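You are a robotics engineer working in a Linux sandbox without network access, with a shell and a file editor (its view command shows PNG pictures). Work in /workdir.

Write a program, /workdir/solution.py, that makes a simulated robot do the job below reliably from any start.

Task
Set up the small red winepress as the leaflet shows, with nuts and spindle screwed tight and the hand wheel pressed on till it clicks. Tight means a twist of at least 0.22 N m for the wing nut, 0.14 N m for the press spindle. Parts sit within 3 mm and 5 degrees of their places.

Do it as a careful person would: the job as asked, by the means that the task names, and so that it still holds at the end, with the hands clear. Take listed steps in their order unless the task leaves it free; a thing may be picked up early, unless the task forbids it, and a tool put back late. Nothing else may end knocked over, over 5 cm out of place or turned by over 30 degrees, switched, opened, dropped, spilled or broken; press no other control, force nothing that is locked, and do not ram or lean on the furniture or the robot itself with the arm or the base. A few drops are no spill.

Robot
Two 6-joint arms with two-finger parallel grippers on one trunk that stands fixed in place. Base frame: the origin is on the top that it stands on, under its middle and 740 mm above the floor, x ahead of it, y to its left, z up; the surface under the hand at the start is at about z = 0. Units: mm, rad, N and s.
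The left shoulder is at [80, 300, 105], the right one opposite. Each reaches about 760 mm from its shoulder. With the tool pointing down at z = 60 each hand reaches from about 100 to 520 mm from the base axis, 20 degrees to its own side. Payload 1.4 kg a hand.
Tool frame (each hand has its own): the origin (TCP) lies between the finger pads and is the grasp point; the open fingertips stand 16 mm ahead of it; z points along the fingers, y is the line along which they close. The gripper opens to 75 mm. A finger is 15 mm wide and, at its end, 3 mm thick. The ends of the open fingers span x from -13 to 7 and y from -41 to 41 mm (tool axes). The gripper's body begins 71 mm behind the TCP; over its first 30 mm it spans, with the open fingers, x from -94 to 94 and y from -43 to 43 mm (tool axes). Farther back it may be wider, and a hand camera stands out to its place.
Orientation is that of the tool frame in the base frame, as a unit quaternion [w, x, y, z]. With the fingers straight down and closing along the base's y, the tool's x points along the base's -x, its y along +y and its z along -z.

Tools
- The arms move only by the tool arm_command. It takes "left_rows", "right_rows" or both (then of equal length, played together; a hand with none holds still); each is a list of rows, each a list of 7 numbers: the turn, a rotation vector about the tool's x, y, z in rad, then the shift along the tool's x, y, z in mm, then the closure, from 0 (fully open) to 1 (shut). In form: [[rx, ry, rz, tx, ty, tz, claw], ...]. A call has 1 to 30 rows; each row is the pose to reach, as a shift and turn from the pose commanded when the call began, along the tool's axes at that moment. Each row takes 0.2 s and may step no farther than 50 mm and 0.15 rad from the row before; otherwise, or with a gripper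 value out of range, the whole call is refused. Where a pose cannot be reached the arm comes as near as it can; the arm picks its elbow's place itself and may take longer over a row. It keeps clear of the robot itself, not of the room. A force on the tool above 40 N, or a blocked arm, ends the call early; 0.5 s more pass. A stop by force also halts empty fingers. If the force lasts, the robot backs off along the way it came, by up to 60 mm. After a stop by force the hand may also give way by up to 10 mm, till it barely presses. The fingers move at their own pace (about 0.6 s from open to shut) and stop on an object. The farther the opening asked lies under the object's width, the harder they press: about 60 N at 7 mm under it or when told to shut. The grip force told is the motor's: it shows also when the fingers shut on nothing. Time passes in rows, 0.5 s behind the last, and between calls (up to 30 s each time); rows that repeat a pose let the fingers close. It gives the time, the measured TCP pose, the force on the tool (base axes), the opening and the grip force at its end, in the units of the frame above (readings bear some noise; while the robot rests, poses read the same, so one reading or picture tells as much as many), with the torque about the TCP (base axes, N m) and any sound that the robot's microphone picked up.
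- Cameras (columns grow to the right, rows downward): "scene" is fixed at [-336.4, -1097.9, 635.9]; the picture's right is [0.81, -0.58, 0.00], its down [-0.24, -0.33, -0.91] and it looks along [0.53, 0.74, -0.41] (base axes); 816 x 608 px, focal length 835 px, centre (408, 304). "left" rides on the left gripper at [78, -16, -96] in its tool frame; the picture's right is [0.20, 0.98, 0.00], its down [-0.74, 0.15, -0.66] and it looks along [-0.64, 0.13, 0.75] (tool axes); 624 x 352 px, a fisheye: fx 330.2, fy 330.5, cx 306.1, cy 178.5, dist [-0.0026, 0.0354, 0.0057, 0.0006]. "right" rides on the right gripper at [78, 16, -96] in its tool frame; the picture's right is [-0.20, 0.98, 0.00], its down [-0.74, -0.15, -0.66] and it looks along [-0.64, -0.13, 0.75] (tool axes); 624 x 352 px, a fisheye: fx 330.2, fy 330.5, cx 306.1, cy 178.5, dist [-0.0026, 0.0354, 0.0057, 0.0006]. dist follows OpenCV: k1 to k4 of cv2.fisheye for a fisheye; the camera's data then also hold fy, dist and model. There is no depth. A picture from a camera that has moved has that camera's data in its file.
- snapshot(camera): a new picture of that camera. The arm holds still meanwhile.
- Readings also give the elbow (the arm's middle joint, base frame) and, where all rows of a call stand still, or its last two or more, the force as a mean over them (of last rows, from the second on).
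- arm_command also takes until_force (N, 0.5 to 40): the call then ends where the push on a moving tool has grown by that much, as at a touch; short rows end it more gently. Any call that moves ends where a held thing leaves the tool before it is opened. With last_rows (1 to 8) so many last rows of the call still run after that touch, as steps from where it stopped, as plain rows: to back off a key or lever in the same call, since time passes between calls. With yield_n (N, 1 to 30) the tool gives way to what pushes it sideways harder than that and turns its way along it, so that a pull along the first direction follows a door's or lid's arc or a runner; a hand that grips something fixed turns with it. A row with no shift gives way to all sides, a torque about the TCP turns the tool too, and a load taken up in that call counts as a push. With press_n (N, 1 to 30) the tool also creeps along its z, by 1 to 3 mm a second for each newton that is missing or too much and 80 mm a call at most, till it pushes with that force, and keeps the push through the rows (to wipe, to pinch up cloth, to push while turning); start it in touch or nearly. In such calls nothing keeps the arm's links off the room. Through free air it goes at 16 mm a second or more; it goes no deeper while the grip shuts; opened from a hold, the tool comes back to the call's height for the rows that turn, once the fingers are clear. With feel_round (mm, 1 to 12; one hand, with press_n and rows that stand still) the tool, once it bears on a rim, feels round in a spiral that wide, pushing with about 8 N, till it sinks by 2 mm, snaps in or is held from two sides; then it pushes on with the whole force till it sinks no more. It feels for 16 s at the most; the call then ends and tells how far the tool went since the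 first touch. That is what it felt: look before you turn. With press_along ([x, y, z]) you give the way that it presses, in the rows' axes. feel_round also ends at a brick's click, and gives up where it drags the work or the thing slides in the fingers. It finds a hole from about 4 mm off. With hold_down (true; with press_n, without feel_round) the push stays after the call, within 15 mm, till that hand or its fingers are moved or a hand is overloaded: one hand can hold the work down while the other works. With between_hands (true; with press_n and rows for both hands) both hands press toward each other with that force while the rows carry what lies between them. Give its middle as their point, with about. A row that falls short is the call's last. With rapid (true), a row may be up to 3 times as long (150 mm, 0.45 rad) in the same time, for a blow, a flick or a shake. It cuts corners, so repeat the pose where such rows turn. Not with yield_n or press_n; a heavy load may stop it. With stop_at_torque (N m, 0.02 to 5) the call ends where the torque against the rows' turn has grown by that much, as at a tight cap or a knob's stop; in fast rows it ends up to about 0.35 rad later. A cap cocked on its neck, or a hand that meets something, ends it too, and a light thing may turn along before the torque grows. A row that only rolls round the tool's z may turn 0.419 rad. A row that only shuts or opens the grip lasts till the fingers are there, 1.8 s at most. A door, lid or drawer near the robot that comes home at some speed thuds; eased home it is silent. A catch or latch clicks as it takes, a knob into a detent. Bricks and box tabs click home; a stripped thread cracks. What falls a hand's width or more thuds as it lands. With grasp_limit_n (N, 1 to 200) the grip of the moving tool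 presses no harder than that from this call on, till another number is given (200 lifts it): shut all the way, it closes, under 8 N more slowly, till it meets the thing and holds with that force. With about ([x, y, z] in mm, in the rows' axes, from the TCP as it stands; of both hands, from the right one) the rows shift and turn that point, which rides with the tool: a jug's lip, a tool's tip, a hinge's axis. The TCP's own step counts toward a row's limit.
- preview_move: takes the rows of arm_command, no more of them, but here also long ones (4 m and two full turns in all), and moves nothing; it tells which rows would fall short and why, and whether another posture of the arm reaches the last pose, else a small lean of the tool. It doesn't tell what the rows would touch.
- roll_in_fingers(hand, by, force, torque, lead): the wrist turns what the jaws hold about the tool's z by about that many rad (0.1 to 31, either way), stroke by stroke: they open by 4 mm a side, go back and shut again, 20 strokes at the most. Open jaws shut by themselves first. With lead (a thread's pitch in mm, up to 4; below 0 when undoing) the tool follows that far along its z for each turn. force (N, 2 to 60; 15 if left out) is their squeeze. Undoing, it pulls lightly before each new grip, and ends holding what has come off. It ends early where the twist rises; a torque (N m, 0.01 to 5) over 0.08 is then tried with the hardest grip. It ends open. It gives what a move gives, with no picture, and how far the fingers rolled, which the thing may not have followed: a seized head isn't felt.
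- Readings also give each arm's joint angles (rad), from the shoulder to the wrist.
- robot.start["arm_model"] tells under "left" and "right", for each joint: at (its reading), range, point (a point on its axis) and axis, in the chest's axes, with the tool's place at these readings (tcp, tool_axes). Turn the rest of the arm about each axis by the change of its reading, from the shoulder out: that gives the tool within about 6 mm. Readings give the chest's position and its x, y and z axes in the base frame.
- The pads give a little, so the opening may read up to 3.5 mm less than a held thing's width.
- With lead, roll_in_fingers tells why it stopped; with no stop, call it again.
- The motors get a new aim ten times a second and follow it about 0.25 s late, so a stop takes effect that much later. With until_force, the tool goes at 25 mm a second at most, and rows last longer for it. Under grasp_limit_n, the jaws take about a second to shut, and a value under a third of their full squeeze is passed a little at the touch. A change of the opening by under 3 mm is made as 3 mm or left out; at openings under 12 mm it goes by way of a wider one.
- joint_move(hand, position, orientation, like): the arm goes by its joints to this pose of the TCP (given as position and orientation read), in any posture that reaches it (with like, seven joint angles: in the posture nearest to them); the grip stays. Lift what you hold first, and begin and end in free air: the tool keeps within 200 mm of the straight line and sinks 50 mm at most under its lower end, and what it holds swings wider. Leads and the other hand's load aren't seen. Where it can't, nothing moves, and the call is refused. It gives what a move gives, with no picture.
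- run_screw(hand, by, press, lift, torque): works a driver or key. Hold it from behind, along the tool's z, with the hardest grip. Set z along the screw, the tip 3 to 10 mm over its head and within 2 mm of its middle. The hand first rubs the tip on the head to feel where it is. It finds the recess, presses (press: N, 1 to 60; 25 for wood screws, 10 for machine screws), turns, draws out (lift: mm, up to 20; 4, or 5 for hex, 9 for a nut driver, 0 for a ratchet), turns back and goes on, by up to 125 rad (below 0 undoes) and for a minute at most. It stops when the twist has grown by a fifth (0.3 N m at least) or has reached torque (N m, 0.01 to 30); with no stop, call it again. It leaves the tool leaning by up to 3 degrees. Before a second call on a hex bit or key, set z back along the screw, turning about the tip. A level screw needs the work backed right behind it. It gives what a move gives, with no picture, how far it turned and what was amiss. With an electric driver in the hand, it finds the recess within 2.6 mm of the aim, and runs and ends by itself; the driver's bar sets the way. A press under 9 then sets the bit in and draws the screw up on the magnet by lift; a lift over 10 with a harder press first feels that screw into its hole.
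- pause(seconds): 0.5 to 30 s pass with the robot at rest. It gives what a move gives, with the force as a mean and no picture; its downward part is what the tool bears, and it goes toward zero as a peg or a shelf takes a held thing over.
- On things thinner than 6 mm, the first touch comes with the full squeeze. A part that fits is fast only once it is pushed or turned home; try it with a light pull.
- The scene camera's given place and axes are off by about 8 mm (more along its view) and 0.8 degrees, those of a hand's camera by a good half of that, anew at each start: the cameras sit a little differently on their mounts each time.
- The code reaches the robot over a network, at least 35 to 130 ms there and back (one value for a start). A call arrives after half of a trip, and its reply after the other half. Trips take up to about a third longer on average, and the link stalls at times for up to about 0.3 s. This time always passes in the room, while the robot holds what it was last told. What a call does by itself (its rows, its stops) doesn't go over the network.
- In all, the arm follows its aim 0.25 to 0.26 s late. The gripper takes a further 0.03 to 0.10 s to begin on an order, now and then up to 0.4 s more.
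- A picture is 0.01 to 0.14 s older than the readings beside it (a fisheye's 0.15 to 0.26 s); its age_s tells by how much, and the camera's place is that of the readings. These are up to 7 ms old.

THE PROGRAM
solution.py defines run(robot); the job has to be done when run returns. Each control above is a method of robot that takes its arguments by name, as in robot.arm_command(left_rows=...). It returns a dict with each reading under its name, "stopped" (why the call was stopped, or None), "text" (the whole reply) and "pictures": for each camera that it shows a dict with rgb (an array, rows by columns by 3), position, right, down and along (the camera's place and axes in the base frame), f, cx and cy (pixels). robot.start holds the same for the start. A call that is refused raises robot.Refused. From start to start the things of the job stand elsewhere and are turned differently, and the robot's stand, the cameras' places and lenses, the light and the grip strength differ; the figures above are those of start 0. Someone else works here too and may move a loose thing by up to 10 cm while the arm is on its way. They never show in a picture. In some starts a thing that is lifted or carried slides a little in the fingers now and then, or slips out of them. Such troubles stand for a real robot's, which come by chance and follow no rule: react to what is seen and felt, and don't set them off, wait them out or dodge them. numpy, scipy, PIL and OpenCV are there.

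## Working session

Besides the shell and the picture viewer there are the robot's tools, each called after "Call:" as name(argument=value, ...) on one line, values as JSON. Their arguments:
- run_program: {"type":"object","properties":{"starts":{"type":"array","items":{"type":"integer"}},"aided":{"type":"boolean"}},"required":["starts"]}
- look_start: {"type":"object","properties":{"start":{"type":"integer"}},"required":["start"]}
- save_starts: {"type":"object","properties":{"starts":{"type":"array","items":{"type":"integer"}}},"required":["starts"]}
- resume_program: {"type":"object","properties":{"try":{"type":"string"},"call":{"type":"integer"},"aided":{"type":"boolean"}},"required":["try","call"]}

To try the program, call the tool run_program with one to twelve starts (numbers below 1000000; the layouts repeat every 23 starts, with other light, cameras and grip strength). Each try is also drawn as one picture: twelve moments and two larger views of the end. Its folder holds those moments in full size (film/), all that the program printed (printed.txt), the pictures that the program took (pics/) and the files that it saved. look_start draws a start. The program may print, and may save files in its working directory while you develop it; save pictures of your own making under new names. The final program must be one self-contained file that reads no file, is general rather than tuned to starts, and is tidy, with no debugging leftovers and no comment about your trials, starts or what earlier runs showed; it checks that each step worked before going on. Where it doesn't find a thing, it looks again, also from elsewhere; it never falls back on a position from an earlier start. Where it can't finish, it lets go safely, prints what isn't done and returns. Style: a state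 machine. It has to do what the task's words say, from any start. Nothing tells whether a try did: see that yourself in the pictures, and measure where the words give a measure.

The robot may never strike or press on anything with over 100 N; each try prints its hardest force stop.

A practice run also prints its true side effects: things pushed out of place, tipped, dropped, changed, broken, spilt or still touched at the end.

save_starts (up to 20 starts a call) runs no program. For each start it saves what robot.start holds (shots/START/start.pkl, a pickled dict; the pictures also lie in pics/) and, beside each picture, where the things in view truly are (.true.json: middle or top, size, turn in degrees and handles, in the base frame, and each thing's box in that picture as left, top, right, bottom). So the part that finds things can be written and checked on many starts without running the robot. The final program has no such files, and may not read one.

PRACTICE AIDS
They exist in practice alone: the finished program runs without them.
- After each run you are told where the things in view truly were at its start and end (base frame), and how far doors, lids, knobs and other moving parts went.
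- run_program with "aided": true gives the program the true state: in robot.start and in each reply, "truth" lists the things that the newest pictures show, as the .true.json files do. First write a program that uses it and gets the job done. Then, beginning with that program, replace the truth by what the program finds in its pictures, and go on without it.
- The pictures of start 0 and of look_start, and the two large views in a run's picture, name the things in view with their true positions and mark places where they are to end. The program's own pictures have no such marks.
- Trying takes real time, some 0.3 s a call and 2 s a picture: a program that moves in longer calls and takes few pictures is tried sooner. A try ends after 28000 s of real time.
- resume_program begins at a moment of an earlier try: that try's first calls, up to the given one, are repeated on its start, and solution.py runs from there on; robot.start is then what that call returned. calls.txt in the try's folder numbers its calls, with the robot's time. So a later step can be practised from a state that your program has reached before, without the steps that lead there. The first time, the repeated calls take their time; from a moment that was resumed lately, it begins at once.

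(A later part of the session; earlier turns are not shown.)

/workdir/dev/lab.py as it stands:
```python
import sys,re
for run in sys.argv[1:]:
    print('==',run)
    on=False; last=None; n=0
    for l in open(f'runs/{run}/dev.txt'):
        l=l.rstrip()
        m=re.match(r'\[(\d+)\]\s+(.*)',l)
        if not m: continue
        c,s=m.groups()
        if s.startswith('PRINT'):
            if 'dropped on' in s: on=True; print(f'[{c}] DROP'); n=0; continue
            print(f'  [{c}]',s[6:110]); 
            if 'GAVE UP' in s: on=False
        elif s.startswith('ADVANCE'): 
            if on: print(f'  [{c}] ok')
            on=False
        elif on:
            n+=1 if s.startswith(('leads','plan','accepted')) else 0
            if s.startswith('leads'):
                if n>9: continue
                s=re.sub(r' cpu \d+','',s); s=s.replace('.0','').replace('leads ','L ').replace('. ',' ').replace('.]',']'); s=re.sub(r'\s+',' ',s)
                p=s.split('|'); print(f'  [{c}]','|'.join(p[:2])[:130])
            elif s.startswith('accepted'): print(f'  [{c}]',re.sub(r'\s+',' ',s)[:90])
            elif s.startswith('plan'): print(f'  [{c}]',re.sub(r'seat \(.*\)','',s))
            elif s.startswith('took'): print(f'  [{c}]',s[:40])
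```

Call:
run_program(starts=[115,116,117,118,119,120,121,122,123,124], aided=true)

```text
start 115: the program ran to its end; ended at 2280 s after 854 calls; force stops 0; side effects: none; picture: runs/026_start115/film.png
truly, at the start (base frame, mm): juice beaker middle [502.0, -65.0, 20.0], turned -106.0 degrees; stave ring middle [523.0, 207.0, 11.0], turned -166.0 degrees; oak stave middle [295.0, 288.0, 51.0], turned -77.0 degrees; oak stave middle [305.0, 247.0, 51.0], turned -77.0 degrees; oak stave middle [315.0, 205.0, 51.0], turned -77.0 degrees; oak stave middle [324.0, 163.0, 51.0], turned -77.0 degrees; oak stave middle [352.0, 301.0, 51.0], turned -77.0 degrees; oak stave middle [362.0, 260.0, 51.0], turned -77.0 degrees; oak stave middle [371.0, 218.0, 51.0], turned -77.0 degrees; oak stave middle [381.0, 176.0, 51.0], turned -77.0 degrees; basket hoop middle [518.0, 374.0, 9.0], turned -144.0 degrees; pomace parcel middle [224.0, -451.0, 18.0], turned 164.0 degrees; oak plunger middle [394.0, -291.0, 33.0], turned -97.0 degrees; press yoke middle [390.0, 43.0, 7.0], turned -171.0 degrees; wing nut middle [575.0, -464.0, 9.0], turned 2.0 degrees; wing nut middle [475.0, -278.0, 9.0], turned -94.0 degrees
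truly, at the end (base frame, mm): juice beaker middle [502.0, -65.0, 20.0], turned -106.0 degrees; stave ring middle [523.0, 207.0, 11.0], turned -166.0 degrees; oak stave middle [295.0, 288.0, 51.0], turned -77.0 degrees; oak stave middle [305.0, 247.0, 51.0], turned -77.0 degrees; oak stave middle [315.0, 205.0, 51.0], turned -77.0 degrees; oak stave middle [324.0, 163.0, 51.0], turned -77.0 degrees; oak stave middle [352.0, 301.0, 51.0], turned -77.0 degrees; oak stave middle [362.0, 260.0, 51.0], turned -77.0 degrees; oak stave middle [371.0, 218.0, 51.0], turned -77.0 degrees; oak stave middle [381.0, 176.0, 51.0], turned -77.0 degrees; basket hoop middle [518.0, 374.0, 9.0], turned -144.0 degrees; pomace parcel middle [224.0, -451.0, 18.0], turned 164.0 degrees; oak plunger middle [394.0, -291.0, 33.0], turned -97.0 degrees; press yoke middle [354.0, -111.0, 173.0], turned 90.0 degrees; wing nut middle [353.0, -20.0, 198.0], turned 24.0 degrees; wing nut middle [353.0, -200.0, 198.0], turned -89.0 degrees
[57] INSERT: dropped on purpose
[140] STOPPED 140 arm_command stopped in row 6 (right hand): the held thing left the tool; the commanded pose is now the measured one
[140] INSERT: dropped on purpose
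[173] INSERT: dropped on purpose
[340] INSERT: dropped on purpose
[388] INSERT: the nut has turned in the fingers
[389] STOPPED 389 arm_command stopped in row 4 (left hand): the held thing left the tool; the commanded pose is now the measured one
[389] RECOVER: the left arm stopped short: stopped in row 4 (left hand): the held thing left the tool; the commanded pose is now the measured one
[551] GAVE UP nut
[567] INSERT: dropped on purpose
[642] INSERT: dropped on purpose
[676] STOPPED 676 arm_command stopped in row 6 (left hand): the held thing left the tool; the commanded pose is now the measured one
[676] FETCH: the left arm stopped short: stopped in row 6 (left hand): the held thing left the tool; the commanded pose is now the measured one
[739] INSERT: dropped on purpose
[772] INSERT: dropped on purpose
[804] INSERT: dropped on purpose
[854] left []
[854] calls 854 t 2280 real 2740 cpu 495

start 116: the program ran to its end; ended at 2515 s after 952 calls; force stops 0; side effects: none; picture: runs/026_start116/film.png
truly, at the start (base frame, mm): juice beaker middle [139.0, 94.0, 20.0], turned 93.0 degrees; stave ring middle [488.0, 545.0, 11.0], turned -90.0 degrees; oak stave middle [320.0, 591.0, 51.0], turned -109.0 degrees; oak stave middle [305.0, 550.0, 51.0], turned -109.0 degrees; oak stave middle [291.0, 510.0, 51.0], turned -109.0 degrees; oak stave middle [277.0, 469.0, 51.0], turned -109.0 degrees; oak stave middle [374.0, 572.0, 51.0], turned -109.0 degrees; oak stave middle [360.0, 531.0, 51.0], turned -109.0 degrees; oak stave middle [346.0, 491.0, 51.0], turned -109.0 degrees; oak stave middle [332.0, 450.0, 51.0], turned -109.0 degrees; basket hoop middle [539.0, 709.0, 9.0], turned -86.0 degrees; pomace parcel middle [284.0,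 -93.0, 18.0], turned 60.0 degrees; oak plunger middle [525.0, -130.0, 33.0], turned -93.0 degrees; press yoke middle [120.0, 477.0, 7.0], turned -154.0 degrees; wing nut middle [285.0, 47.0, 9.0], turned -89.0 degrees; wing nut middle [594.0, -29.0, 9.0], turned 130.0 degrees
truly, at the end (base frame, mm): juice beaker middle [264.0, 150.0, 27.0], turned -52.0 degrees; stave ring middle [353.0, 240.0, 67.0], turned 135.0 degrees; oak stave middle [320.0, 591.0, 51.0], turned -109.0 degrees; oak stave middle [305.0, 550.0, 51.0], turned -109.0 degrees; oak stave middle [236.0, 557.0, 13.0], turned 109.0 degrees; oak stave middle [386.0, 207.0, 101.0], turned 135.0 degrees; oak stave middle [353.0, 193.0, 101.0], turned -90.0 degrees; oak stave middle [319.0, 207.0, 101.0], turned -135.0 degrees; oak stave middle [305.0, 240.0, 101.0], turned -180.0 degrees; oak stave middle [393.0, 324.0, 50.0], turned -101.0 degrees; basket hoop middle [539.0, 709.0, 9.0], turned -86.0 degrees; pomace parcel middle [353.0, 240.0, 79.0], turned 134.0 degrees; oak plunger middle [525.0, -130.0, 33.0], turned -93.0 degrees; press yoke middle [120.0, 477.0, 7.0], turned -154.0 degrees; wing nut middle [285.0, 47.0, 9.0], turned -89.0 degrees; wing nut middle [594.0, -29.0, 9.0], turned 130.0 degrees
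[57] INSERT: dropped on purpose
[92] INSERT: dropped on purpose
[171] INSERT: dropped on purpose
[257] INSERT: dropped on purpose
[293] INSERT: dropped on purpose
[354] INSERT: dropped on purpose
[423] INSERT: dropped on purpose
[485] INSERT: dropped on purpose
[626] INSERT: dropped on purpose
[800] INSERT: dropped on purpose
[885] INSERT: dropped on purpose
[952] left []
[952] calls 952 t 2515 real 3023 cpu 575

start 117: the program ran to its end; ended at 2002 s after 771 calls; force stops 0; side effects: none; picture: runs/026_start117/film.png
truly, at the start (base frame, mm): juice beaker middle [490.0, 313.0, 20.0], turned -6.0 degrees; stave ring middle [395.0, 537.0, 11.0], turned -90.0 degrees; oak stave middle [214.0, 676.0, 51.0], turned -93.0 degrees; oak stave middle [211.0, 633.0, 51.0], turned -93.0 degrees; oak stave middle [209.0, 590.0, 51.0], turned -93.0 degrees; oak stave middle [207.0, 547.0, 51.0], turned -93.0 degrees; oak stave middle [272.0, 673.0, 51.0], turned -93.0 degrees; oak stave middle [269.0, 630.0, 51.0], turned -93.0 degrees; oak stave middle [267.0, 587.0, 51.0], turned -93.0 degrees; oak stave middle [265.0, 544.0, 51.0], turned -93.0 degrees; basket hoop middle [632.0, 621.0, 9.0], turned 3.0 degrees; pomace parcel middle [579.0, -34.0, 18.0], turned 17.0 degrees; oak plunger middle [493.0, 121.0, 33.0], turned 167.0 degrees; press yoke middle [354.0, 420.0, 7.0], turned 16.0 degrees; wing nut middle [478.0, -177.0, 9.0], turned -36.0 degrees; wing nut middle [258.0, 33.0, 9.0], turned -124.0 degrees
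truly, at the end (base frame, mm): juice beaker middle [490.0, 313.0, 20.0], turned -6.0 degrees; stave ring middle [395.0, 537.0, 11.0], turned -90.0 degrees; oak stave middle [214.0, 676.0, 51.0], turned -93.0 degrees; oak stave middle [211.0, 633.0, 51.0], turned -93.0 degrees; oak stave middle [209.0, 590.0, 51.0], turned -93.0 degrees; oak stave middle [207.0, 547.0, 51.0], turned -93.0 degrees; oak stave middle [272.0, 673.0, 51.0], turned -93.0 degrees; oak stave middle [269.0, 630.0, 51.0], turned -93.0 degrees; oak stave middle [267.0, 587.0, 51.0], turned -93.0 degrees; oak stave middle [265.0, 544.0, 51.0], turned -93.0 degrees; basket hoop middle [632.0, 621.0, 9.0], turned 3.0 degrees; pomace parcel middle [579.0, -34.0, 18.0], turned 17.0 degrees; oak plunger middle [493.0, 121.0, 33.0], turned 167.0 degrees; press yoke middle [352.0, 239.0, 173.0], turned -90.0 degrees; wing nut middle [353.0, 330.0, 198.0], turned 76.0 degrees; wing nut middle [353.0, 150.0, 198.0], turned -45.0 degrees
[57] INSERT: dropped on purpose
[119] INSERT: dropped on purpose
[260] INSERT: dropped on purpose
[354] INSERT: dropped on purpose
[523] INSERT: dropped on purpose
[561] STOPPED 561 arm_command stopped in row 6 (right hand): the held thing left the tool; the commanded pose is now the measured one
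[561] INSERT: dropped on purpose
[660] STOPPED 660 arm_command stopped in row 5 (left hand): the held thing left the tool; the commanded pose is now the measured one
[660] INSERT: dropped on purpose
[692] INSERT: dropped on purpose
[724] INSERT: dropped on purpose
[771] left []
[771] calls 771 t 2002 real 2415 cpu 418

start 118: the program ran to its end; ended at 2398 s after 862 calls; force stops 0; side effects: none; picture: runs/026_start118/film.png
truly, at the start (base frame, mm): juice beaker middle [212.0, -437.0, 20.0], turned 162.0 degrees; stave ring middle [484.0, 189.0, 11.0], turned -92.0 degrees; oak stave middle [173.0, 276.0, 51.0], turned -64.0 degrees; oak stave middle [192.0, 238.0, 51.0], turned -64.0 degrees; oak stave middle [211.0, 199.0, 51.0], turned -64.0 degrees; oak stave middle [230.0, 161.0, 51.0], turned -64.0 degrees; oak stave middle [225.0, 302.0, 51.0], turned -64.0 degrees; oak stave middle [244.0, 264.0, 51.0], turned -64.0 degrees; oak stave middle [263.0, 225.0, 51.0], turned -64.0 degrees; oak stave middle [282.0, 187.0, 51.0], turned -64.0 degrees; basket hoop middle [595.0, 333.0, 9.0], turned 173.0 degrees; pomace parcel middle [463.0, -506.0, 18.0], turned 13.0 degrees; oak plunger middle [315.0, -295.0, 33.0], turned 72.0 degrees; press yoke middle [325.0, 79.0, 7.0], turned 6.0 degrees; wing nut middle [561.0, -387.0, 9.0], turned -168.0 degrees; wing nut middle [488.0, -420.0, 9.0], turned -122.0 degrees
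truly, at the end (base frame, mm): juice beaker middle [212.0, -437.0, 20.0], turned 162.0 degrees; stave ring middle [484.0, 189.0, 11.0], turned -92.0 degrees; oak stave middle [173.0, 276.0, 51.0], turned -64.0 degrees; oak stave middle [192.0, 238.0, 51.0], turned -64.0 degrees; oak stave middle [211.0, 199.0, 51.0], turned -64.0 degrees; oak stave middle [230.0, 161.0, 51.0], turned -64.0 degrees; oak stave middle [225.0, 302.0, 51.0], turned -64.0 degrees; oak stave middle [244.0, 264.0, 51.0], turned -64.0 degrees; oak stave middle [263.0, 225.0, 51.0], turned -64.0 degrees; oak stave middle [282.0, 187.0, 51.0], turned -64.0 degrees; basket hoop middle [595.0, 333.0, 9.0], turned 173.0 degrees; pomace parcel middle [463.0, -506.0, 18.0], turned 13.0 degrees; oak plunger middle [315.0, -295.0, 33.0], turned 72.0 degrees; press yoke middle [303.0, -111.0, 173.0], turned 91.0 degrees; wing nut middle [303.0, -200.0, 198.0], turned 90.0 degrees; wing nut middle [479.0, 165.0, 12.0], turned -23.0 degrees
[57] INSERT: dropped on purpose
[124] INSERT: dropped on purpose
[301] INSERT: dropped on purpose
[411] FETCH: the left arm stopped short: out of reach
[581] The nut seems to be out of reach.
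[602] The nut seems to be out of reach.
[703] The nut seems to be out of reach.
[731] The nut seems to be out of reach.
[758] The nut seems to be out of reach.
[758] GAVE UP nut
[771] INSERT: dropped on purpose
[792] The spindle seems to be out of reach.
[812] The spindle seems to be out of reach.
[832] The spindle seems to be out of reach.
[860] The spindle seems to be out of reach.
[860] GAVE UP spindle
[862] left ['spindle', 'wheel']
[862] calls 862 t 2398 real 2924 cpu 602

start 119: the program ran to its end; ended at 2611 s after 1006 calls; force stops 0; side effects: none; picture: runs/026_start119/film.png
truly, at the start (base frame, mm): juice beaker middle [208.0, -297.0, 20.0], turned -111.0 degrees; stave ring middle [434.0, 180.0, 11.0], turned -93.0 degrees; oak stave middle [255.0, 305.0, 51.0], turned -86.0 degrees; oak stave middle [258.0, 262.0, 51.0], turned -86.0 degrees; oak stave middle [261.0, 219.0, 51.0], turned -86.0 degrees; oak stave middle [264.0, 176.0, 51.0], turned -86.0 degrees; oak stave middle [313.0, 309.0, 51.0], turned -86.0 degrees; oak stave middle [316.0, 266.0, 51.0], turned -86.0 degrees; oak stave middle [319.0, 223.0, 51.0], turned -86.0 degrees; oak stave middle [322.0, 180.0, 51.0], turned -86.0 degrees; basket hoop middle [475.0, 326.0, 9.0], turned -102.0 degrees; pomace parcel middle [561.0, -417.0, 18.0], turned -44.0 degrees; oak plunger middle [451.0, -490.0, 33.0], turned -145.0 degrees; press yoke middle [331.0, 70.0, 7.0], turned -177.0 degrees; wing nut middle [449.0, -214.0, 9.0], turned 142.0 degrees; wing nut middle [435.0, -152.0, 9.0], turned 65.0 degrees
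truly, at the end (base frame, mm): juice beaker middle [212.0, -201.0, 27.0], turned -154.0 degrees; stave ring middle [303.0, -110.0, 67.0], turned -44.0 degrees; oak stave middle [229.0, 285.0, 51.0], turned -63.0 degrees; oak stave middle [247.0, 251.0, 51.0], turned -63.0 degrees; oak stave middle [350.0, -110.0, 101.0], turned 0.0 degrees; oak stave middle [269.0, -77.0, 101.0], turned -44.0 degrees; oak stave middle [336.0, -77.0, 101.0], turned 45.0 degrees; oak stave middle [282.0, 250.0, 39.0], turned -53.0 degrees; oak stave middle [302.0, -63.0, 101.0], turned 91.0 degrees; oak stave middle [339.0, 197.0, 51.0], turned -63.0 degrees; basket hoop middle [475.0, 326.0, 9.0], turned -102.0 degrees; pomace parcel middle [304.0, -110.0, 79.0], turned 27.0 degrees; oak plunger middle [451.0, -490.0, 33.0], turned -145.0 degrees; press yoke middle [331.0, 70.0, 7.0], turned -177.0 degrees; wing nut middle [449.0, -214.0, 9.0], turned 142.0 degrees; wing nut middle [435.0, -152.0, 9.0], turned 65.0 degrees
[57] INSERT: dropped on purpose
[132] INSERT: dropped on purpose
[241] INSERT: dropped on purpose
[299] INSERT: dropped on purpose
[335] INSERT: dropped on purpose
[398] INSERT: dropped on purpose
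[428] FETCH: the right arm is held back
[442] INSERT: dropped on purpose
[537] INSERT: dropped on purpose
[573] INSERT: dropped on purpose
[651] INSERT: dropped on purpose
[835] The stave seems to be out of reach.
[939] INSERT: dropped on purpose
[1006] left []
[1006] calls 1006 t 2610 real 3119 cpu 561

start 120: the program did not end by itself; ended at 849 s after 319 calls; force stops 0; side effects: none; picture: runs/026_start120/film.png
truly, at the start (base frame, mm): juice beaker middle [193.0, -380.0, 20.0], turned 11.0 degrees; stave ring middle [473.0, 86.0, 11.0], turned -88.0 degrees; oak stave middle [201.0, 243.0, 51.0], turned -51.0 degrees; oak stave middle [228.0, 210.0, 51.0], turned -51.0 degrees; oak stave middle [255.0, 177.0, 51.0], turned -51.0 degrees; oak stave middle [282.0, 143.0, 51.0], turned -51.0 degrees; oak stave middle [245.0, 280.0, 51.0], turned -51.0 degrees; oak stave middle [273.0, 247.0, 51.0], turned -51.0 degrees; oak stave middle [300.0, 213.0, 51.0], turned -51.0 degrees; oak stave middle [327.0, 180.0, 51.0], turned -51.0 degrees; basket hoop middle [535.0, 266.0, 9.0], turned -121.0 degrees; pomace parcel middle [222.0, -521.0, 18.0], turned 19.0 degrees; oak plunger middle [387.0, -351.0, 33.0], turned -113.0 degrees; press yoke middle [218.0, -1.0, 7.0], turned 177.0 degrees; wing nut middle [462.0, -515.0, 9.0], turned -81.0 degrees; wing nut middle [644.0, -467.0, 9.0], turned -131.0 degrees
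truly, at the end (base frame, mm): juice beaker middle [193.0, -380.0, 20.0], turned 11.0 degrees; stave ring middle [473.0, 86.0, 11.0], turned -88.0 degrees; oak stave middle [201.0, 243.0, 51.0], turned -51.0 degrees; oak stave middle [245.0, 280.0, 51.0], turned -51.0 degrees; pomace parcel middle [222.0, -521.0, 18.0], turned 19.0 degrees; oak plunger middle [387.0, -351.0, 33.0], turned -113.0 degrees; press yoke middle [353.0, -161.0, 173.0], turned -90.0 degrees; wing nut middle [353.0, -250.0, 198.0], turned -150.0 degrees; wing nut middle [579.0, -464.0, 8.0], turned -122.0 degrees; press spindle middle [510.0, -223.0, 12.0], turned -70.0 degrees; hand wheel middle [490.0, -377.0, 7.0], turned -108.0 degrees; winepress stand middle [330.0, -168.0, 96.0], turned -90.0 degrees; screw holder middle [393.0, -460.0, 17.0], turned -90.0 degrees; winepress leaflet middle [650.0, -160.0, 133.0], turned -90.0 degrees; rubber seal middle [308.0, -620.0, 16.0], turned -90.0 degrees; seal rest middle [308.0, -620.0, 7.0], turned -90.0 degrees
[58] INSERT: dropped on purpose
[171] INSERT: dropped on purpose
[209] INSERT: dropped on purpose

start 121: the program ran to its end; ended at 1757 s after 639 calls; force stops 0; side effects: tp wheel was dropped, not set down; tp screw was dropped, not set down; picture: runs/026_start121/film.png
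truly, at the start (base frame, mm): juice beaker middle [478.0, -249.0, 20.0], turned 90.0 degrees; stave ring middle [562.0, 134.0, 11.0], turned -96.0 degrees; oak stave middle [225.0, 268.0, 51.0], turned -91.0 degrees; oak stave middle [225.0, 225.0, 51.0], turned -91.0 degrees; oak stave middle [224.0, 182.0, 51.0], turned -91.0 degrees; oak stave middle [224.0, 139.0, 51.0], turned -91.0 degrees; oak stave middle [283.0, 267.0, 51.0], turned -91.0 degrees; oak stave middle [283.0, 224.0, 51.0], turned -91.0 degrees; oak stave middle [282.0, 181.0, 51.0], turned -91.0 degrees; oak stave middle [282.0, 138.0, 51.0], turned -91.0 degrees; basket hoop middle [410.0, 184.0, 9.0], turned 179.0 degrees; pomace parcel middle [164.0, -254.0, 18.0], turned 5.0 degrees; oak plunger middle [413.0, -365.0, 33.0], turned -80.0 degrees; press yoke middle [313.0, 44.0, 7.0], turned -180.0 degrees; wing nut middle [121.0, -400.0, 9.0], turned -130.0 degrees; wing nut middle [255.0, -535.0, 9.0], turned 85.0 degrees
truly, at the end (base frame, mm): juice beaker middle [478.0, -249.0, 20.0], turned 90.0 degrees; stave ring middle [562.0, 134.0, 11.0], turned -96.0 degrees; oak stave middle [225.0, 268.0, 51.0], turned -91.0 degrees; oak stave middle [225.0, 225.0, 51.0], turned -91.0 degrees; oak stave middle [224.0, 182.0, 51.0], turned -91.0 degrees; oak stave middle [224.0, 139.0, 51.0], turned -91.0 degrees; oak stave middle [283.0, 267.0, 51.0], turned -91.0 degrees; oak stave middle [283.0, 224.0, 51.0], turned -91.0 degrees; oak stave middle [282.0, 181.0, 51.0], turned -91.0 degrees; oak stave middle [282.0, 138.0, 51.0], turned -91.0 degrees; pomace parcel middle [164.0, -254.0, 18.0], turned 5.0 degrees; oak plunger middle [413.0, -365.0, 33.0], turned -80.0 degrees; press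 yoke middle [353.0, -161.0, 173.0], turned -90.0 degrees; wing nut middle [353.0, -250.0, 199.0], turned 75.0 degrees; wing nut middle [363.0, -463.0, 11.0], turned 64.0 degrees; press spindle middle [353.0, -161.0, 214.0], turned -14.0 degrees
[83] INSERT: dropped on purpose
[144] INSERT: dropped on purpose
[205] INSERT: dropped on purpose
[256] The nut seems to be out of reach.
[276] The nut seems to be out of reach.
[296] The nut seems to be out of reach.
[315] The nut seems to be out of reach.
[336] The nut seems to be out of reach.
[336] GAVE UP nut
[350] INSERT: dropped on purpose
[421] INSERT: dropped on purpose
[488] INSERT: dropped on purpose
[524] INSERT: dropped on purpose
[557] INSERT: dropped on purpose
[588] STOPPED 588 arm_command stopped in row 7 (right hand): the held thing left the tool; the commanded pose is now the measured one
[588] FETCH: the right arm stopped short: stopped in row 7 (right hand): the held thing left the tool; the commanded pose is now the measured one
[639] left []
[639] calls 639 t 1757 real 2272 cpu 438

start 122: the program ran to its end; ended at 2628 s after 991 calls; force stops 0; side effects: none; picture: runs/026_start122/film.png
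truly, at the start (base frame, mm): juice beaker middle [494.0, -255.0, 20.0], turned 92.0 degrees; stave ring middle [464.0, 178.0, 11.0], turned -12.0 degrees; oak stave middle [263.0, 329.0, 51.0], turned -83.0 degrees; oak stave middle [269.0, 286.0, 51.0], turned -83.0 degrees; oak stave middle [274.0, 244.0, 51.0], turned -83.0 degrees; oak stave middle [279.0, 201.0, 51.0], turned -83.0 degrees; oak stave middle [321.0, 336.0, 51.0], turned -83.0 degrees; oak stave middle [326.0, 293.0, 51.0], turned -83.0 degrees; oak stave middle [331.0, 251.0, 51.0], turned -83.0 degrees; oak stave middle [336.0, 208.0, 51.0], turned -83.0 degrees; basket hoop middle [547.0, 338.0, 9.0], turned 16.0 degrees; pomace parcel middle [154.0, -357.0, 18.0], turned 164.0 degrees; oak plunger middle [487.0, -366.0, 33.0], turned -22.0 degrees; press yoke middle [394.0, 37.0, 7.0], turned 175.0 degrees; wing nut middle [598.0, -381.0, 9.0], turned 128.0 degrees; wing nut middle [500.0, -97.0, 9.0], turned 10.0 degrees
truly, at the end (base frame, mm): juice beaker middle [263.0, -199.0, 27.0], turned 61.0 degrees; stave ring middle [353.0, -110.0, 67.0], turned -91.0 degrees; oak stave middle [292.0, 16.0, 6.0], turned 136.0 degrees; oak stave middle [268.0, 286.0, 51.0], turned -83.0 degrees; oak stave middle [273.0, 243.0, 51.0], turned -83.0 degrees; oak stave middle [352.0, -157.0, 101.0], turned 89.0 degrees; oak stave middle [386.0, -144.0, 101.0], turned -46.0 degrees; oak stave middle [326.0, 293.0, 51.0], turned -83.0 degrees; oak stave middle [319.0, -143.0, 101.0], turned 44.0 degrees; oak stave middle [305.0, -109.0, 101.0], turned 179.0 degrees; basket hoop middle [547.0, 338.0, 9.0], turned 16.0 degrees; pomace parcel middle [355.0, -109.0, 79.0], turned -89.0 degrees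; oak plunger middle [487.0, -366.0, 33.0], turned -22.0 degrees; press yoke middle [394.0, 37.0, 7.0], turned 175.0 degrees; wing nut middle [598.0, -381.0, 9.0], turned 128.0 degrees; wing nut middle [500.0, -97.0, 9.0], turned 10.0 degrees
[57] INSERT: dropped on purpose
[136] INSERT: dropped on purpose
[193] INSERT: dropped on purpose
[249] INSERT: dropped on purpose
[415] INSERT: dropped on purpose
[486] INSERT: dropped on purpose
[524] INSERT: dropped on purpose
[684] INSERT: dropped on purpose
[738] INSERT: dropped on purpose
[833] INSERT: dropped on purpose
[913] INSERT: dropped on purpose
[991] left []
[991] calls 991 t 2628 real 3088 cpu 545

start 123: the program ran to its end; ended at 1546 s after 581 calls; force stops 0; side effects: none; picture: runs/026_start123/film.png
truly, at the start (base frame, mm): juice beaker middle [496.0, -135.0, 20.0], turned -30.0 degrees; stave ring middle [483.0, 177.0, 11.0], turned -84.0 degrees; oak stave middle [307.0, 291.0, 51.0], turned -87.0 degrees; oak stave middle [310.0, 248.0, 51.0], turned -87.0 degrees; oak stave middle [312.0, 205.0, 51.0], turned -87.0 degrees; oak stave middle [315.0, 162.0, 51.0], turned -87.0 degrees; oak stave middle [365.0, 294.0, 51.0], turned -87.0 degrees; oak stave middle [368.0, 252.0, 51.0], turned -87.0 degrees; oak stave middle [370.0, 209.0, 51.0], turned -87.0 degrees; oak stave middle [373.0, 166.0, 51.0], turned -87.0 degrees; basket hoop middle [502.0, 332.0, 9.0], turned -26.0 degrees; pomace parcel middle [477.0, -460.0, 18.0], turned -140.0 degrees; oak plunger middle [581.0, -444.0, 33.0], turned 9.0 degrees; press yoke middle [376.0, 47.0, 7.0], turned -172.0 degrees; wing nut middle [235.0, -348.0, 9.0], turned -49.0 degrees; wing nut middle [316.0, -283.0,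 9.0], turned 33.0 degrees
truly, at the end (base frame, mm): juice beaker middle [495.0, -121.0, 20.0], turned -17.0 degrees; stave ring middle [483.0, 177.0, 11.0], turned -84.0 degrees; oak stave middle [308.0, 291.0, 51.0], turned -87.0 degrees; oak stave middle [311.0, 248.0, 51.0], turned -87.0 degrees; oak stave middle [366.0, 294.0, 51.0], turned -87.0 degrees; oak stave middle [369.0, 251.0, 51.0], turned -87.0 degrees; basket hoop middle [502.0, 332.0, 9.0], turned -26.0 degrees; pomace parcel middle [477.0, -460.0, 18.0], turned -140.0 degrees; oak plunger middle [581.0, -444.0, 33.0], turned 9.0 degrees; press yoke middle [353.0, -110.0, 173.0], turned -90.0 degrees; wing nut middle [353.0, -20.0, 198.0], turned -60.0 degrees; wing nut middle [353.0, -200.0, 198.0], turned 76.0 degrees; press spindle middle [353.0, -110.0, 214.0], turned -91.0 degrees; hand wheel middle [352.0, -110.0, 250.0], turned -49.0 degrees; screw holder middle [402.0, -410.0, 17.0], turned -93.0 degrees; rubber seal middle [308.0, -570.0, 16.0], turned -90.0 degrees
[59] INSERT: dropped on purpose
[126] INSERT: dropped on purpose
[158] INSERT: dropped on purpose
[217] INSERT: dropped on purpose
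[280] INSERT: dropped on purpose
[395] INSERT: dropped on purpose
[458] INSERT: dropped on purpose
[494] INSERT: dropped on purpose
[529] INSERT: dropped on purpose
[581] left []
[581] calls 581 t 1546 real 1938 cpu 303

start 124: the program ran to its end; ended at 1983 s after 723 calls; force stops 0; side effects: none; picture: runs/026_start124/film.png
truly, at the start (base frame, mm): juice beaker middle [402.0, -314.0, 20.0], turned -43.0 degrees; stave ring middle [444.0, 189.0, 11.0], turned -68.0 degrees; oak stave middle [207.0, 317.0, 51.0], turned -65.0 degrees; oak stave middle [226.0, 278.0, 51.0], turned -65.0 degrees; oak stave middle [244.0, 239.0, 51.0], turned -65.0 degrees; oak stave middle [263.0, 200.0, 51.0], turned -65.0 degrees; oak stave middle [260.0, 342.0, 51.0], turned -65.0 degrees; oak stave middle [278.0, 303.0, 51.0], turned -65.0 degrees; oak stave middle [297.0, 264.0, 51.0], turned -65.0 degrees; oak stave middle [315.0, 225.0, 51.0], turned -65.0 degrees; basket hoop middle [556.0, 369.0, 9.0], turned -169.0 degrees; pomace parcel middle [208.0, -377.0, 18.0], turned -172.0 degrees; oak plunger middle [302.0, -308.0, 33.0], turned -97.0 degrees; press yoke middle [362.0, 62.0, 7.0], turned -178.0 degrees; wing nut middle [442.0, -237.0, 9.0], turned -33.0 degrees; wing nut middle [393.0, -496.0, 9.0], turned -22.0 degrees
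truly, at the end (base frame, mm): oak stave middle [207.0, 317.0, 51.0], turned -64.0 degrees; oak stave middle [226.0, 278.0, 51.0], turned -65.0 degrees; oak stave middle [269.0, -77.0, 101.0], turned -45.0 degrees; oak stave middle [259.0, 342.0, 51.0], turned -64.0 degrees; oak stave middle [309.0, 329.0, 13.0], turned 24.0 degrees; basket hoop middle [556.0, 369.0, 9.0], turned -169.0 degrees; oak plunger middle [275.0, -314.0, 33.0], turned -97.0 degrees; press yoke middle [362.0, 62.0, 7.0], turned -178.0 degrees; wing nut middle [442.0, -237.0, 9.0], turned -33.0 degrees; wing nut middle [393.0, -496.0, 9.0], turned -22.0 degrees; press spindle middle [431.0, -415.0, 12.0], turned 38.0 degrees; screw holder middle [343.0, -410.0, 17.0], turned -89.0 degrees; stave holder middle [261.0, 271.0, 13.0], turned -64.0 degrees; rubber seal middle [258.0, -570.0, 16.0], turned -90.0 degrees; seal rest middle [258.0, -570.0, 7.0], turned -90.0 degrees; milk float middle [353.0, -560.0, 11.0], turned -90.0 degrees
[57] INSERT: dropped on purpose
[93] INSERT: dropped on purpose
[154] INSERT: dropped on purpose
[212] INSERT: dropped on purpose
[246] INSERT: dropped on purpose
[306] INSERT: dropped on purpose
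[340] INSERT: dropped on purpose
[421] INSERT: dropped on purpose
[497] INSERT: dropped on purpose
[582] INSERT: dropped on purpose
[649] INSERT: dropped on purpose
[723] left []
[723] calls 723 t 1983 real 2453 cpu 397
```

```bash
cd /workdir; tail -22 runs/026_start120/dev.txt | cut -c1-200; tail -3 runs/026_start120/printed.txt; tail -3 runs/026_start120/calls.txt | cut -c1-200; ls runs/026_start120/ld | tail -3; free -m; cat /sys/fs/cgroup/memory.max /sys/fs/cgroup/memory.events 2>/dev/null
```

```text
[295]  accepted nut [156.22  49.54   8.34] z axis [-0.95 -0.32  0.  ]
[295] CHOOSE nut t 786 real 1098 cpu 167
[295]  plan nut left cost 8.3 w 37.6 pitch 90 spot False seat (0.0 -90.0 180.3 | 0.0 0.0 0.0) pinch z 15 to tilt False
[295] FETCH nut t 786 real 1104 cpu 172
[298]  examine nut sup 1.02 moved (-0.9 0.3 0.0 | -0.2 -0.6 0.0) tool (0.1 0.0 0.1 | 0.1 0.1 -0.0)
[300]  examine nut sup 1.10 moved (-0.1 0.0 0.0 | -0.0 -0.1 -0.0) tool (-0.0 -0.1 -0.1 | 0.0 -0.0 -0.1)
[305]  examine nut sup 1.22 moved (-0.0 0.2 0.0 | -0.0 -0.1 0.0) tool (-0.4 -0.1 0.1 | 0.1 -0.0 0.2)
[305]   took True left open 36.6 w 37.6 pitch 90 grip 50.0
[305] INSERT nut t 808 real 1125 cpu 174
[307]  examine nut sup 1.13 moved (0.1 0.3 -0.2 | 0.1 0.3 -0.1) tool (-1.7 -2.4 -0.6 | 0.3 -0.2 -0.3)
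[309]  examine nut sup 0.99 moved (-0.1 0.2 -0.2 | 0.1 0.2 0.0) tool (-0.0 -0.0 0.0 | 0.0 -0.0 -0.0)
[313]   lined (-2.1 -0.2 8.2 | 0.3 0.8 -0.3) want (0.0 0.0 15.0 | 0.0 0.0 0.0) F [ 0.  -0.2 -1.4]
[314]   guided (-1.1 0.3 7.6 | 0.2 0.5 -3.8) want (0.0 0.0 7.7 | 0.0 0.0 -4.0) F [ 0.1 -1.1  0.6] open 36.6
[315]   guided (-1.0 0.3 6.3 | 0.0 0.3 -14.6) want (-1.1 0.3 7.0 | 0.0 0.0 -15.0) F [ 0.2 -2.3  0.2] open 36.6
[315]   try_seat True [0. 0.]
[317]   let go
[317] CHECK nut t 847 real 1176 cpu 177
[319]  examine nut sup 0.99 moved (0.5 0.2 -0.2 | -0.4 -0.5 0.2) tool (0.0 1.2 -0.1 | -0.3 0.0 -0.1)
[319]   sits (0.0 0.0 7.5 | -0.0 0.0 -14.4) ([353.0, -250.0, 198.0], -150.0, 0)
[319] ADVANCE nut t 849 real 1184 cpu 178
[319] CHOOSE nut t 849 real 1184 cpu 178
[319] DRAG nut t 849 real 1189 cpu 180
[58] INSERT: dropped on purpose
[171] INSERT: dropped on purpose
[209] INSERT: dropped on purpose
317 847.3 s arm_command
318 849.4 s arm_command
319 849.4 s snapshot
0287.pkl
0295.jpg
0295.pkl
               total        used        free      shared  buff/cache   available
Mem:            3984         389        3018          13         831        3594
Swap:              0           0           0
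```

```bash
cd /workdir && python3 dev/lab.py 026_start115 026_start118 026_start121 | cut -c1-150 | grep -v "took True"
```

```text
== 026_start115
[57] DROP
  [70] L yoke pics 4 true [([375, 33, 11], 15)] | free q17 [368 34 11] t16 
  [78] L yoke pics 5 true [([375, 33, 11], 15)] | free q17 [368 34 10] t15 
  [78] accepted yoke [368.03 33.61 10.32] z axis [-0.06 0.25 0.97]
  [78] plan yoke left cost 1.0 w 27.8 pitch 0 spot True  pinch z 9 to tilt 0
  [96] plan yoke right cost 2.2 w 27.8 pitch 35 spot False  pinch z 9 to tilt False
  [125] ok
  [140] STOPPED 140 arm_command stopped in row 6 (right hand): the held thing left the tool; the commanded pose 
[140] DROP
  [153] L nut pics 4 true [([487, -321, 11], 0)] | flat q0.78 [ 483 -320 11] t0
  [162] L nut pics 5 true [([487, -321, 11], 0)] | flat q0.75 [ 483 -321 11] t0
  [162] accepted nut [ 482.7 -320.46 10.9 ] z axis [0. 0. 1.]
  [162] plan nut right cost 8.0 w 37.6 pitch 20 spot False  pinch z 15 to tilt False
[173] DROP
  [185] L nut pics 4 true [([457, -269, 11], 0)] | flat q0.88 [ 452 -268 11] t0
  [193] L nut pics 5 true [([457, -269, 11], 0)] | flat q0.89 [ 453 -269 11] t0
  [193] accepted nut [ 452.57 -268.57 10.9 ] z axis [0. 0. 1.]
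  [193] plan nut right cost 1.5 w 37.6 pitch 25 spot False  pinch z 15 to tilt False
  [209] L nut pics 4 true [([457, -269, 11], 0)] | flat q0.84 [ 453 -268 11] t0
  [217] L nut pics 5 true [([457, -269, 11], 0)] | flat q0.89 [ 453 -269 11] t0
  [217] accepted nut [ 452.6 -268.51 10.9 ] z axis [0. 0. 1.]
  [217] plan nut right cost 1.8 w 37.6 pitch 35 spot False  pinch z 15 to tilt False
  [231] L nut pics 4 true [([457, -269, 11], 0)] | flat q0.82 [ 452 -268 11] t0
  [239] accepted nut [ 452.55 -268.5 10.9 ] z axis [0. 0. 1.]
  [239] plan nut right cost 2.7 w 37.6 pitch 45 spot False  pinch z 15 to tilt False
  [261] accepted nut [ 452.59 -268.51 10.9 ] z axis [0. 0. 1.]
  [261] plan nut right cost 3.6 w 37.6 pitch 15 spot False  pinch z 15 to tilt False
  [283] ok
[340] DROP
  [355] L nut pics 4 true [([251, 35, 8], 90)] | flat q0.60 [244 36 8] t90
  [364] L nut pics 5 true [([251, 35, 8], 90)] | flat q0.63 [244 36 8] t90
  [364] accepted nut [243.93 35.63 8.34] z axis [-0.11 -0.99 0. ]
  [364] plan nut left cost 8.2 w 37.6 pitch 90 spot False  pinch z 15 to tilt False
  [388] INSERT: the nut has turned in the fingers
  [389] STOPPED 389 arm_command stopped in row 4 (left hand): the held thing left the tool; the commanded pose i
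  [389] RECOVER: the left arm stopped short: stopped in row 4 (left hand): the held thing left the tool; the com
  [403] L nut pics 4 true [([353, -20, 198], 0)] |
  [460] L nut pics 18 true [([353, -20, 198], 0)] | free q0.47 [347 -19 199] t1
  [468] L nut pics 5 true [([353, -20, 198], 0)] | free q0.30 [347 -19 199] t1
  [477] L nut pics 4 true [([353, -20, 198], 0)] | flat q0.27 [208 133 11] t0
  [486] L nut pics 5 true [([353, -20, 198], 0)] |
  [551] GAVE UP nut
[567] DROP
  [580] L spindle pics 4 true [] | flat q0.80 [ 348 -390 12] t83 
  [587] L spindle pics 5 true [] | flat q0.73 [ 348 -390 12] t83
  [587] accepted spindle [ 347.89 -389.92 11.53] z axis [0.97 0.2 0.12]
  [587] plan spindle right cost 0.5 w 13.5 pitch 95 spot True  pinch z 8 to tilt 83
  [620] L spindle pics 4 true [([200, 25, 12], 83)] | flat q0.80 [193 26 12] t83
  [630] L spindle pics 5 true [([200, 25, 12], 83)] | flat q0.78 [193 26 12] t83
  [630] accepted spindle [193.33 26.15 11.53] z axis [0.34 0.93 0.12]
  [630] plan spindle left cost 2.2 w 29 pitch 55 spot False  pinch z 56 to tilt False
[642] DROP
  [655] L spindle pics 4 true [] | free q0.79 [ 214 -102 17] t74
  [662] L spindle pics 5 true [] | free q0.77 [ 215 -102 17] t75
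  [662] accepted spindle [ 214.54 -102.28 17.1 ] z axis [ 0.81 -0.52 0.26]
  [662] plan spindle left cost 4.2 w 29 pitch 105 spot False  pinch z 56 to tilt False
  [676] STOPPED 676 arm_command stopped in row 6 (left hand): the held thing left the tool; the commanded pose i
  [676] FETCH: the left arm stopped short: stopped in row 6 (left hand): the held thing left the tool; the comma
  [690] L spindle pics 4 true [([216, -104, 16], 75)] | free q0.70 [ 211 -105 17] t75
  [698] L spindle pics 5 true [([216, -104, 16], 75)] | free q0.67 [ 210 -105 17] t75
  [698] accepted spindle [ 210.43 -105. 17.12] z axis [ 0.8 -0.55 0.25]
  [698] plan spindle right cost 3.5 w 29 pitch 95 spot False  pinch z 56 to tilt False
  [724] ok
[739] DROP
  [751] L wheel pics 4 true [] | flat q0.94 [ 498 -286 7] t0
  [759] L wheel pics 5 true [] | flat q0.91 [ 498 -286 7] t0
  [759] accepted wheel [ 497.87 -285.9 7. ] z axis [0. 0. 1.]
  [759] plan wheel right cost 2.2 w 58 pitch 35 spot False  pinch z 8 to tilt False
[772] DROP
  [784] L wheel pics 4 true [] | flat q0.96 [ 448 -215 7] t0
  [792] L wheel pics 5 true [] | flat q0.97 [ 448 -215 7] t0
  [792] accepted wheel [ 447.82 -215.43 7. ] z axis [0. 0. 1.]
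  [792] plan wheel right cost 3.6 w 58 pitch 30 spot False  pinch z 8 to tilt False
[804] DROP
  [817] L wheel pics 4 true [] | free q1.20 [ 481 -232 6] t180 
  [826] L wheel pics 5 true [] | flat q16 [ 481 -232 7] t0
  [826] accepted wheel [ 481.45 -231.73 7. ] z axis [0. 0. 1.]
  [826] plan wheel right cost 2.2 w 58 pitch 35 spot False  pinch z 8 to tilt False
  [851] ok
  [854] left []
  [854] calls 854 t 2280 real 2740 cpu 495
== 026_start118
[57] DROP
  [71] L yoke pics 4 true [([318, 79, 7], 0)] | flat q1.11 [305 77 7] t0 
  [80] L yoke pics 5 true [([318, 79, 7], 0)] | flat q17 [305 77 7] t0 
  [80] accepted yoke [304.81 77.48 7. ] z axis [0. 0. 1.]
  [80] plan yoke right cost 1.7 w 27.8 pitch 25 spot False  pinch z 9 to tilt False
  [109] ok
[124] DROP
  [136] L nut pics 4 true [([379, -324, 7], 121)] | flat q0.53 [ 361 -328 7] t122
  [145] L nut pics 5 true [([379, -324, 7], 121)] | flat q0.67 [ 362 -328 7] t122
  [145] accepted nut [ 361.54 -327.79 7.3 ] z axis [-0.84 -0.08 -0.53]
  [145] plan nut right cost 1.1 w 37.6 pitch -120 spot True  pinch z 15 to tilt 122
  [178] L nut pics 4 true [([157, 88, 8], 90)] | flat q0.53 [144 89 8] t90
  [185] L nut pics 5 true [([157, 88, 8], 90)] | flat q0.60 [144 89 8] t90
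  [185] accepted nut [144.21 89.48 8.34] z axis [-0.05 -1. 0. ]
  [185] plan nut left cost 0.5 w 18 pitch -165 spot True  pinch z 11 to tilt 90
  [215] L nut pics 4 true [([470, 375, 8], 90)] | flat q0.66 [461 373 8] t90 
  [223] accepted nut [461.11 373.45 8.34] z axis [ 0.47 -0.89 0. ]
  [223] plan nut left cost 8.2 w 37.6 pitch 90 spot False  pinch z 15 to tilt False
  [232] took False left open 48.7 w 37.6 pitch 9
  [254] accepted nut [466.88 372.11 8.34] z axis [ 0.46 -0.89 0. ]
  [254] plan nut left cost 0.6 w 18 pitch 20 spot True  pinch z 11 to tilt 90
  [290] accepted nut [382.51 343.75 8.34] z axis [ 0.84 -0.55 0. ]
  [290] plan nut left cost 8.3 w 37.6 pitch 90 spot False  pinch z 15 to tilt False
[301] DROP
  [313] L nut pics 4 true [([479, 165, 12], 65)] | free q0.62 [468 163 12] t65
  [322] L nut pics 5 true [([479, 165, 12], 65)] | free q0.55 [468 162 12] t65
  [322] accepted nut [467.6 162.5 12.27] z axis [-0.54 -0.73 0.42]
  [322] plan nut right cost 0.6 w 18 pitch 20 spot True  pinch z 11 to tilt 90
  [343] L nut pics 0 true [([211, -322, 8], 90), ([213, -325, 9], 90)] |
  [400] L nut pics 18 true [([211, -322, 8], 90)] | flat q0.54 [ 192 -323 8] t90 
  [407] L nut pics 5 true [([211, -322, 8], 90)] | flat q0.76 [ 192 -324 8] t90
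  [407] accepted nut [ 191.88 -323.68 8.34] z axis [0.99 0.17 0. ]
  [407] plan nut left cost 1.7 w 18 pitch -160 spot True  pinch z 11 to tilt 90
  [411] FETCH: the left arm stopped short: out of reach
  [413] plan nut right cost 1.7 w 18 pitch -175 spot True  pinch z 11 to tilt 90
  [456] accepted nut [182.05 77.1 8.34] z axis [-0.09 -1. 0. ]
  [456] plan nut right cost 0.5 w 18 pitch 10 spot True  pinch z 11 to tilt 90
  [499] accepted nut [362.71 133.99 8.34] z axis [ 0.77 -0.64 0. ]
  [499] plan nut left cost 8.3 w 37.6 pitch 90 spot False  pinch z 15 to tilt False
  [508] took False left open 48.7 w 37.6 pitch 9
  [529] accepted nut [364.39 136.12 8.34] z axis [ 0.78 -0.62 0. ]
  [529] plan nut right cost 8.6 w 37.6 pitch 90 spot False  pinch z 15 to tilt False
  [581] ok
  [581] The nut seems to be out of reach.
  [602] The nut seems to be out of reach.
  [703] The nut seems to be out of reach.
  [731] The nut seems to be out of reach.
  [758] The nut seems to be out of reach.
  [758] GAVE UP nut
[771] DROP
  [785] L spindle pics 4 true [] | flat q0.58 [ 469 -195 12] t83 
  [792] L spindle pics 5 true [([482, -189, 12], 83)] | flat q0.72 [ 467 -195 12] t83 
  [792] accepted spindle [ 466.91 -194.69 11.53] z axis [ 0.02 -0.99 0.12]
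  [792] The spindle seems to be out of reach.
  [803] L spindle pics 4 true [] | flat q0.67 [ 467 -195 12] t83 
  [812] L spindle pics 5 true [([482, -189, 12], 83)] | flat q0.68 [ 467 -195 12] t83
  [812] accepted spindle [ 467.06 -194.65 11.53] z axis [ 0.02 -0.99 0.12]
  [812] The spindle seems to be out of reach.
  [824] L spindle pics 4 true [] | flat q0.67 [ 467 -194 12] t83 
  [832] L spindle pics 5 true [([482, -189, 12], 83)] | flat q0.73 [ 467 -195 12] t83
  [832] accepted spindle [ 466.89 -194.51 11.53] z axis [ 0.02 -0.99 0.12]
  [832] The spindle seems to be out of reach.
  [860] accepted spindle [ 466.88 -194.48 11.53] z axis [ 0.02 -0.99 0.12]
  [860] The spindle seems to be out of reach.
  [860] GAVE UP spindle
  [862] left ['spindle', 'wheel']
  [862] calls 862 t 2398 real 2924 cpu 602
== 026_start121
[83] DROP
  [97] L yoke pics 4 true [([391, 42, 7], 0)] | flat q1.17 [392 39 7] t0 
  [106] L yoke pics 5 true [([391, 42, 7], 0)] | flat q1.16 [391 39 7] t0 
  [106] accepted yoke [391.36 39.11 7. ] z axis [0. 0. 1.]
  [106] plan yoke right cost 3.1 w 27.8 pitch 40 spot False  pinch z 9 to tilt False
  [129] ok
[144] DROP
  [157] L nut pics 4 true [([359, -455, 11], 180), ([256, -534, 23], 90), ([255, -534, 9], 90)] | free q0.65 [ 354 -459 12] t179
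  [167] L nut pics 5 true [([359, -455, 11], 180), ([256, -534, 23], 90), ([255, -534, 9], 90)] | free q0.71 [ 354 -459 11] t179
  [167] accepted nut [ 354.24 -458.8 11.37] z axis [ 0.01 0.02 -1. ]
  [186] L nut pics 4 true [([121, -400, 9], 90), ([256, -534, 23], 90), ([255, -534, 9], 90)] | flat q0.56 [ 111 -475 8] t90
  [194] L nut pics 5 true [([121, -400, 9], 90), ([256, -534, 23], 90), ([255, -534, 9], 90)] | flat q0.50 [ 112 -474 8] t90
  [194] accepted nut [ 111.6 -474.17 8.34] z axis [-0.72 -0.7 0. ]
  [194] plan nut right cost 8.7 w 37.6 pitch 90 spot False  pinch z 15 to tilt False
[205] DROP
  [220] L nut pics 4 true [([121, -400, 9], 90), ([256, -534, 23], 90), ([255, -534, 9], 90)] | flat q0.64 [ 134 -507 8] t90
  [228] L nut pics 5 true [([121, -400, 9], 90), ([256, -534, 23], 90), ([255, -534, 9], 90)] | flat q0.59 [ 134 -508 8] t90
  [228] accepted nut [ 133.9 -507.92 8.34] z axis [-0.25 -0.97 0. ]
  [228] plan nut right cost 8.5 w 37.6 pitch 90 spot False  pinch z 15 to tilt False
  [256] ok
  [256] The nut seems to be out of reach.
  [276] The nut seems to be out of reach.
  [296] The nut seems to be out of reach.
  [315] The nut seems to be out of reach.
  [336] The nut seems to be out of reach.
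  [336] GAVE UP nut
[350] DROP
  [362] L spindle pics 4 true [] | flat q0.50 [ 371 -435 12] t83
  [370] L spindle pics 5 true [] | flat q0.72 [ 372 -436 12] t83
  [370] accepted spindle [ 371.77 -435.66 11.53] z axis [ 0.99 -0.09 0.12]
  [370] plan spindle right cost 1.0 w 13.5 pitch 105 spot True  pinch z 8 to tilt 83
  [401] L spindle pics 4 true [] | flat q0.90 [160 -42 12] t83
  [408] L spindle pics 5 true [] | flat q0.91 [160 -42 12] t83
  [408] accepted spindle [160.45 -42.1 11.53] z axis [0.77 0.62 0.12]
  [408] plan spindle left cost 1.7 w 29 pitch 55 spot False  pinch z 56 to tilt False
[421] DROP
  [434] L spindle pics 4 true [] | free q0.75 [ 201 -134 13] t91
  [443] L spindle pics 5 true [] | free q0.71 [ 200 -134 14] t91
  [443] accepted spindle [ 200.31 -133.72 13.66] z axis [-0.97 0.24 -0.02]
  [443] plan spindle right cost 2.2 w 29 pitch 75 spot False  pinch z 56 to tilt False
  [473] ok
[488] DROP
  [500] L wheel pics 4 true [] | free q1.11 [ 501 -371 6] t180 
  [509] L wheel pics 5 true [] | flat q10 [ 501 -371 7] t0
  [509] accepted wheel [ 501.24 -370.9 7. ] z axis [0. 0. 1.]
  [509] plan wheel right cost 2.2 w 58 pitch 35 spot False  pinch z 8 to tilt False
[524] DROP
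  [537] L wheel pics 4 true [] | free q1.10 [ 554 -426 7] t180
  [546] L wheel pics 5 true [] | flat q0.97 [ 553 -426 7] t0
  [546] accepted wheel [ 553.3 -426.13 7. ] z axis [0. 0. 1.]
  [546] plan wheel right cost 2.2 w 58 pitch 30 spot False  pinch z 8 to tilt False
[557] DROP
  [570] L wheel pics 4 true [] | free q16 [ 524 -363 6] t180
  [579] L wheel pics 5 true [] | flat q0.86 [ 525 -363 7] t0
  [579] accepted wheel [ 524.54 -363.21 7. ] z axis [0. 0. 1.]
  [579] plan wheel right cost 2.2 w 58 pitch 35 spot False  pinch z 8 to tilt False
  [588] STOPPED 588 arm_command stopped in row 7 (right hand): the held thing left the tool; the commanded pose 
  [588] FETCH: the right arm stopped short: stopped in row 7 (right hand): the held thing left the tool; the com
  [603] L wheel pics 4 true [] | flat q0.98 [ 521 -363 7] t0
  [612] L wheel pics 5 true [] | flat q0.98 [ 521 -363 7] t0
  [612] accepted wheel [ 521.46 -363.34 7. ] z axis [0. 0. 1.]
  [612] plan wheel right cost 2.2 w 58 pitch 30 spot False  pinch z 8 to tilt False
  [636] ok
  [639] left []
  [639] calls 639 t 1757 real 2272 cpu 438
```

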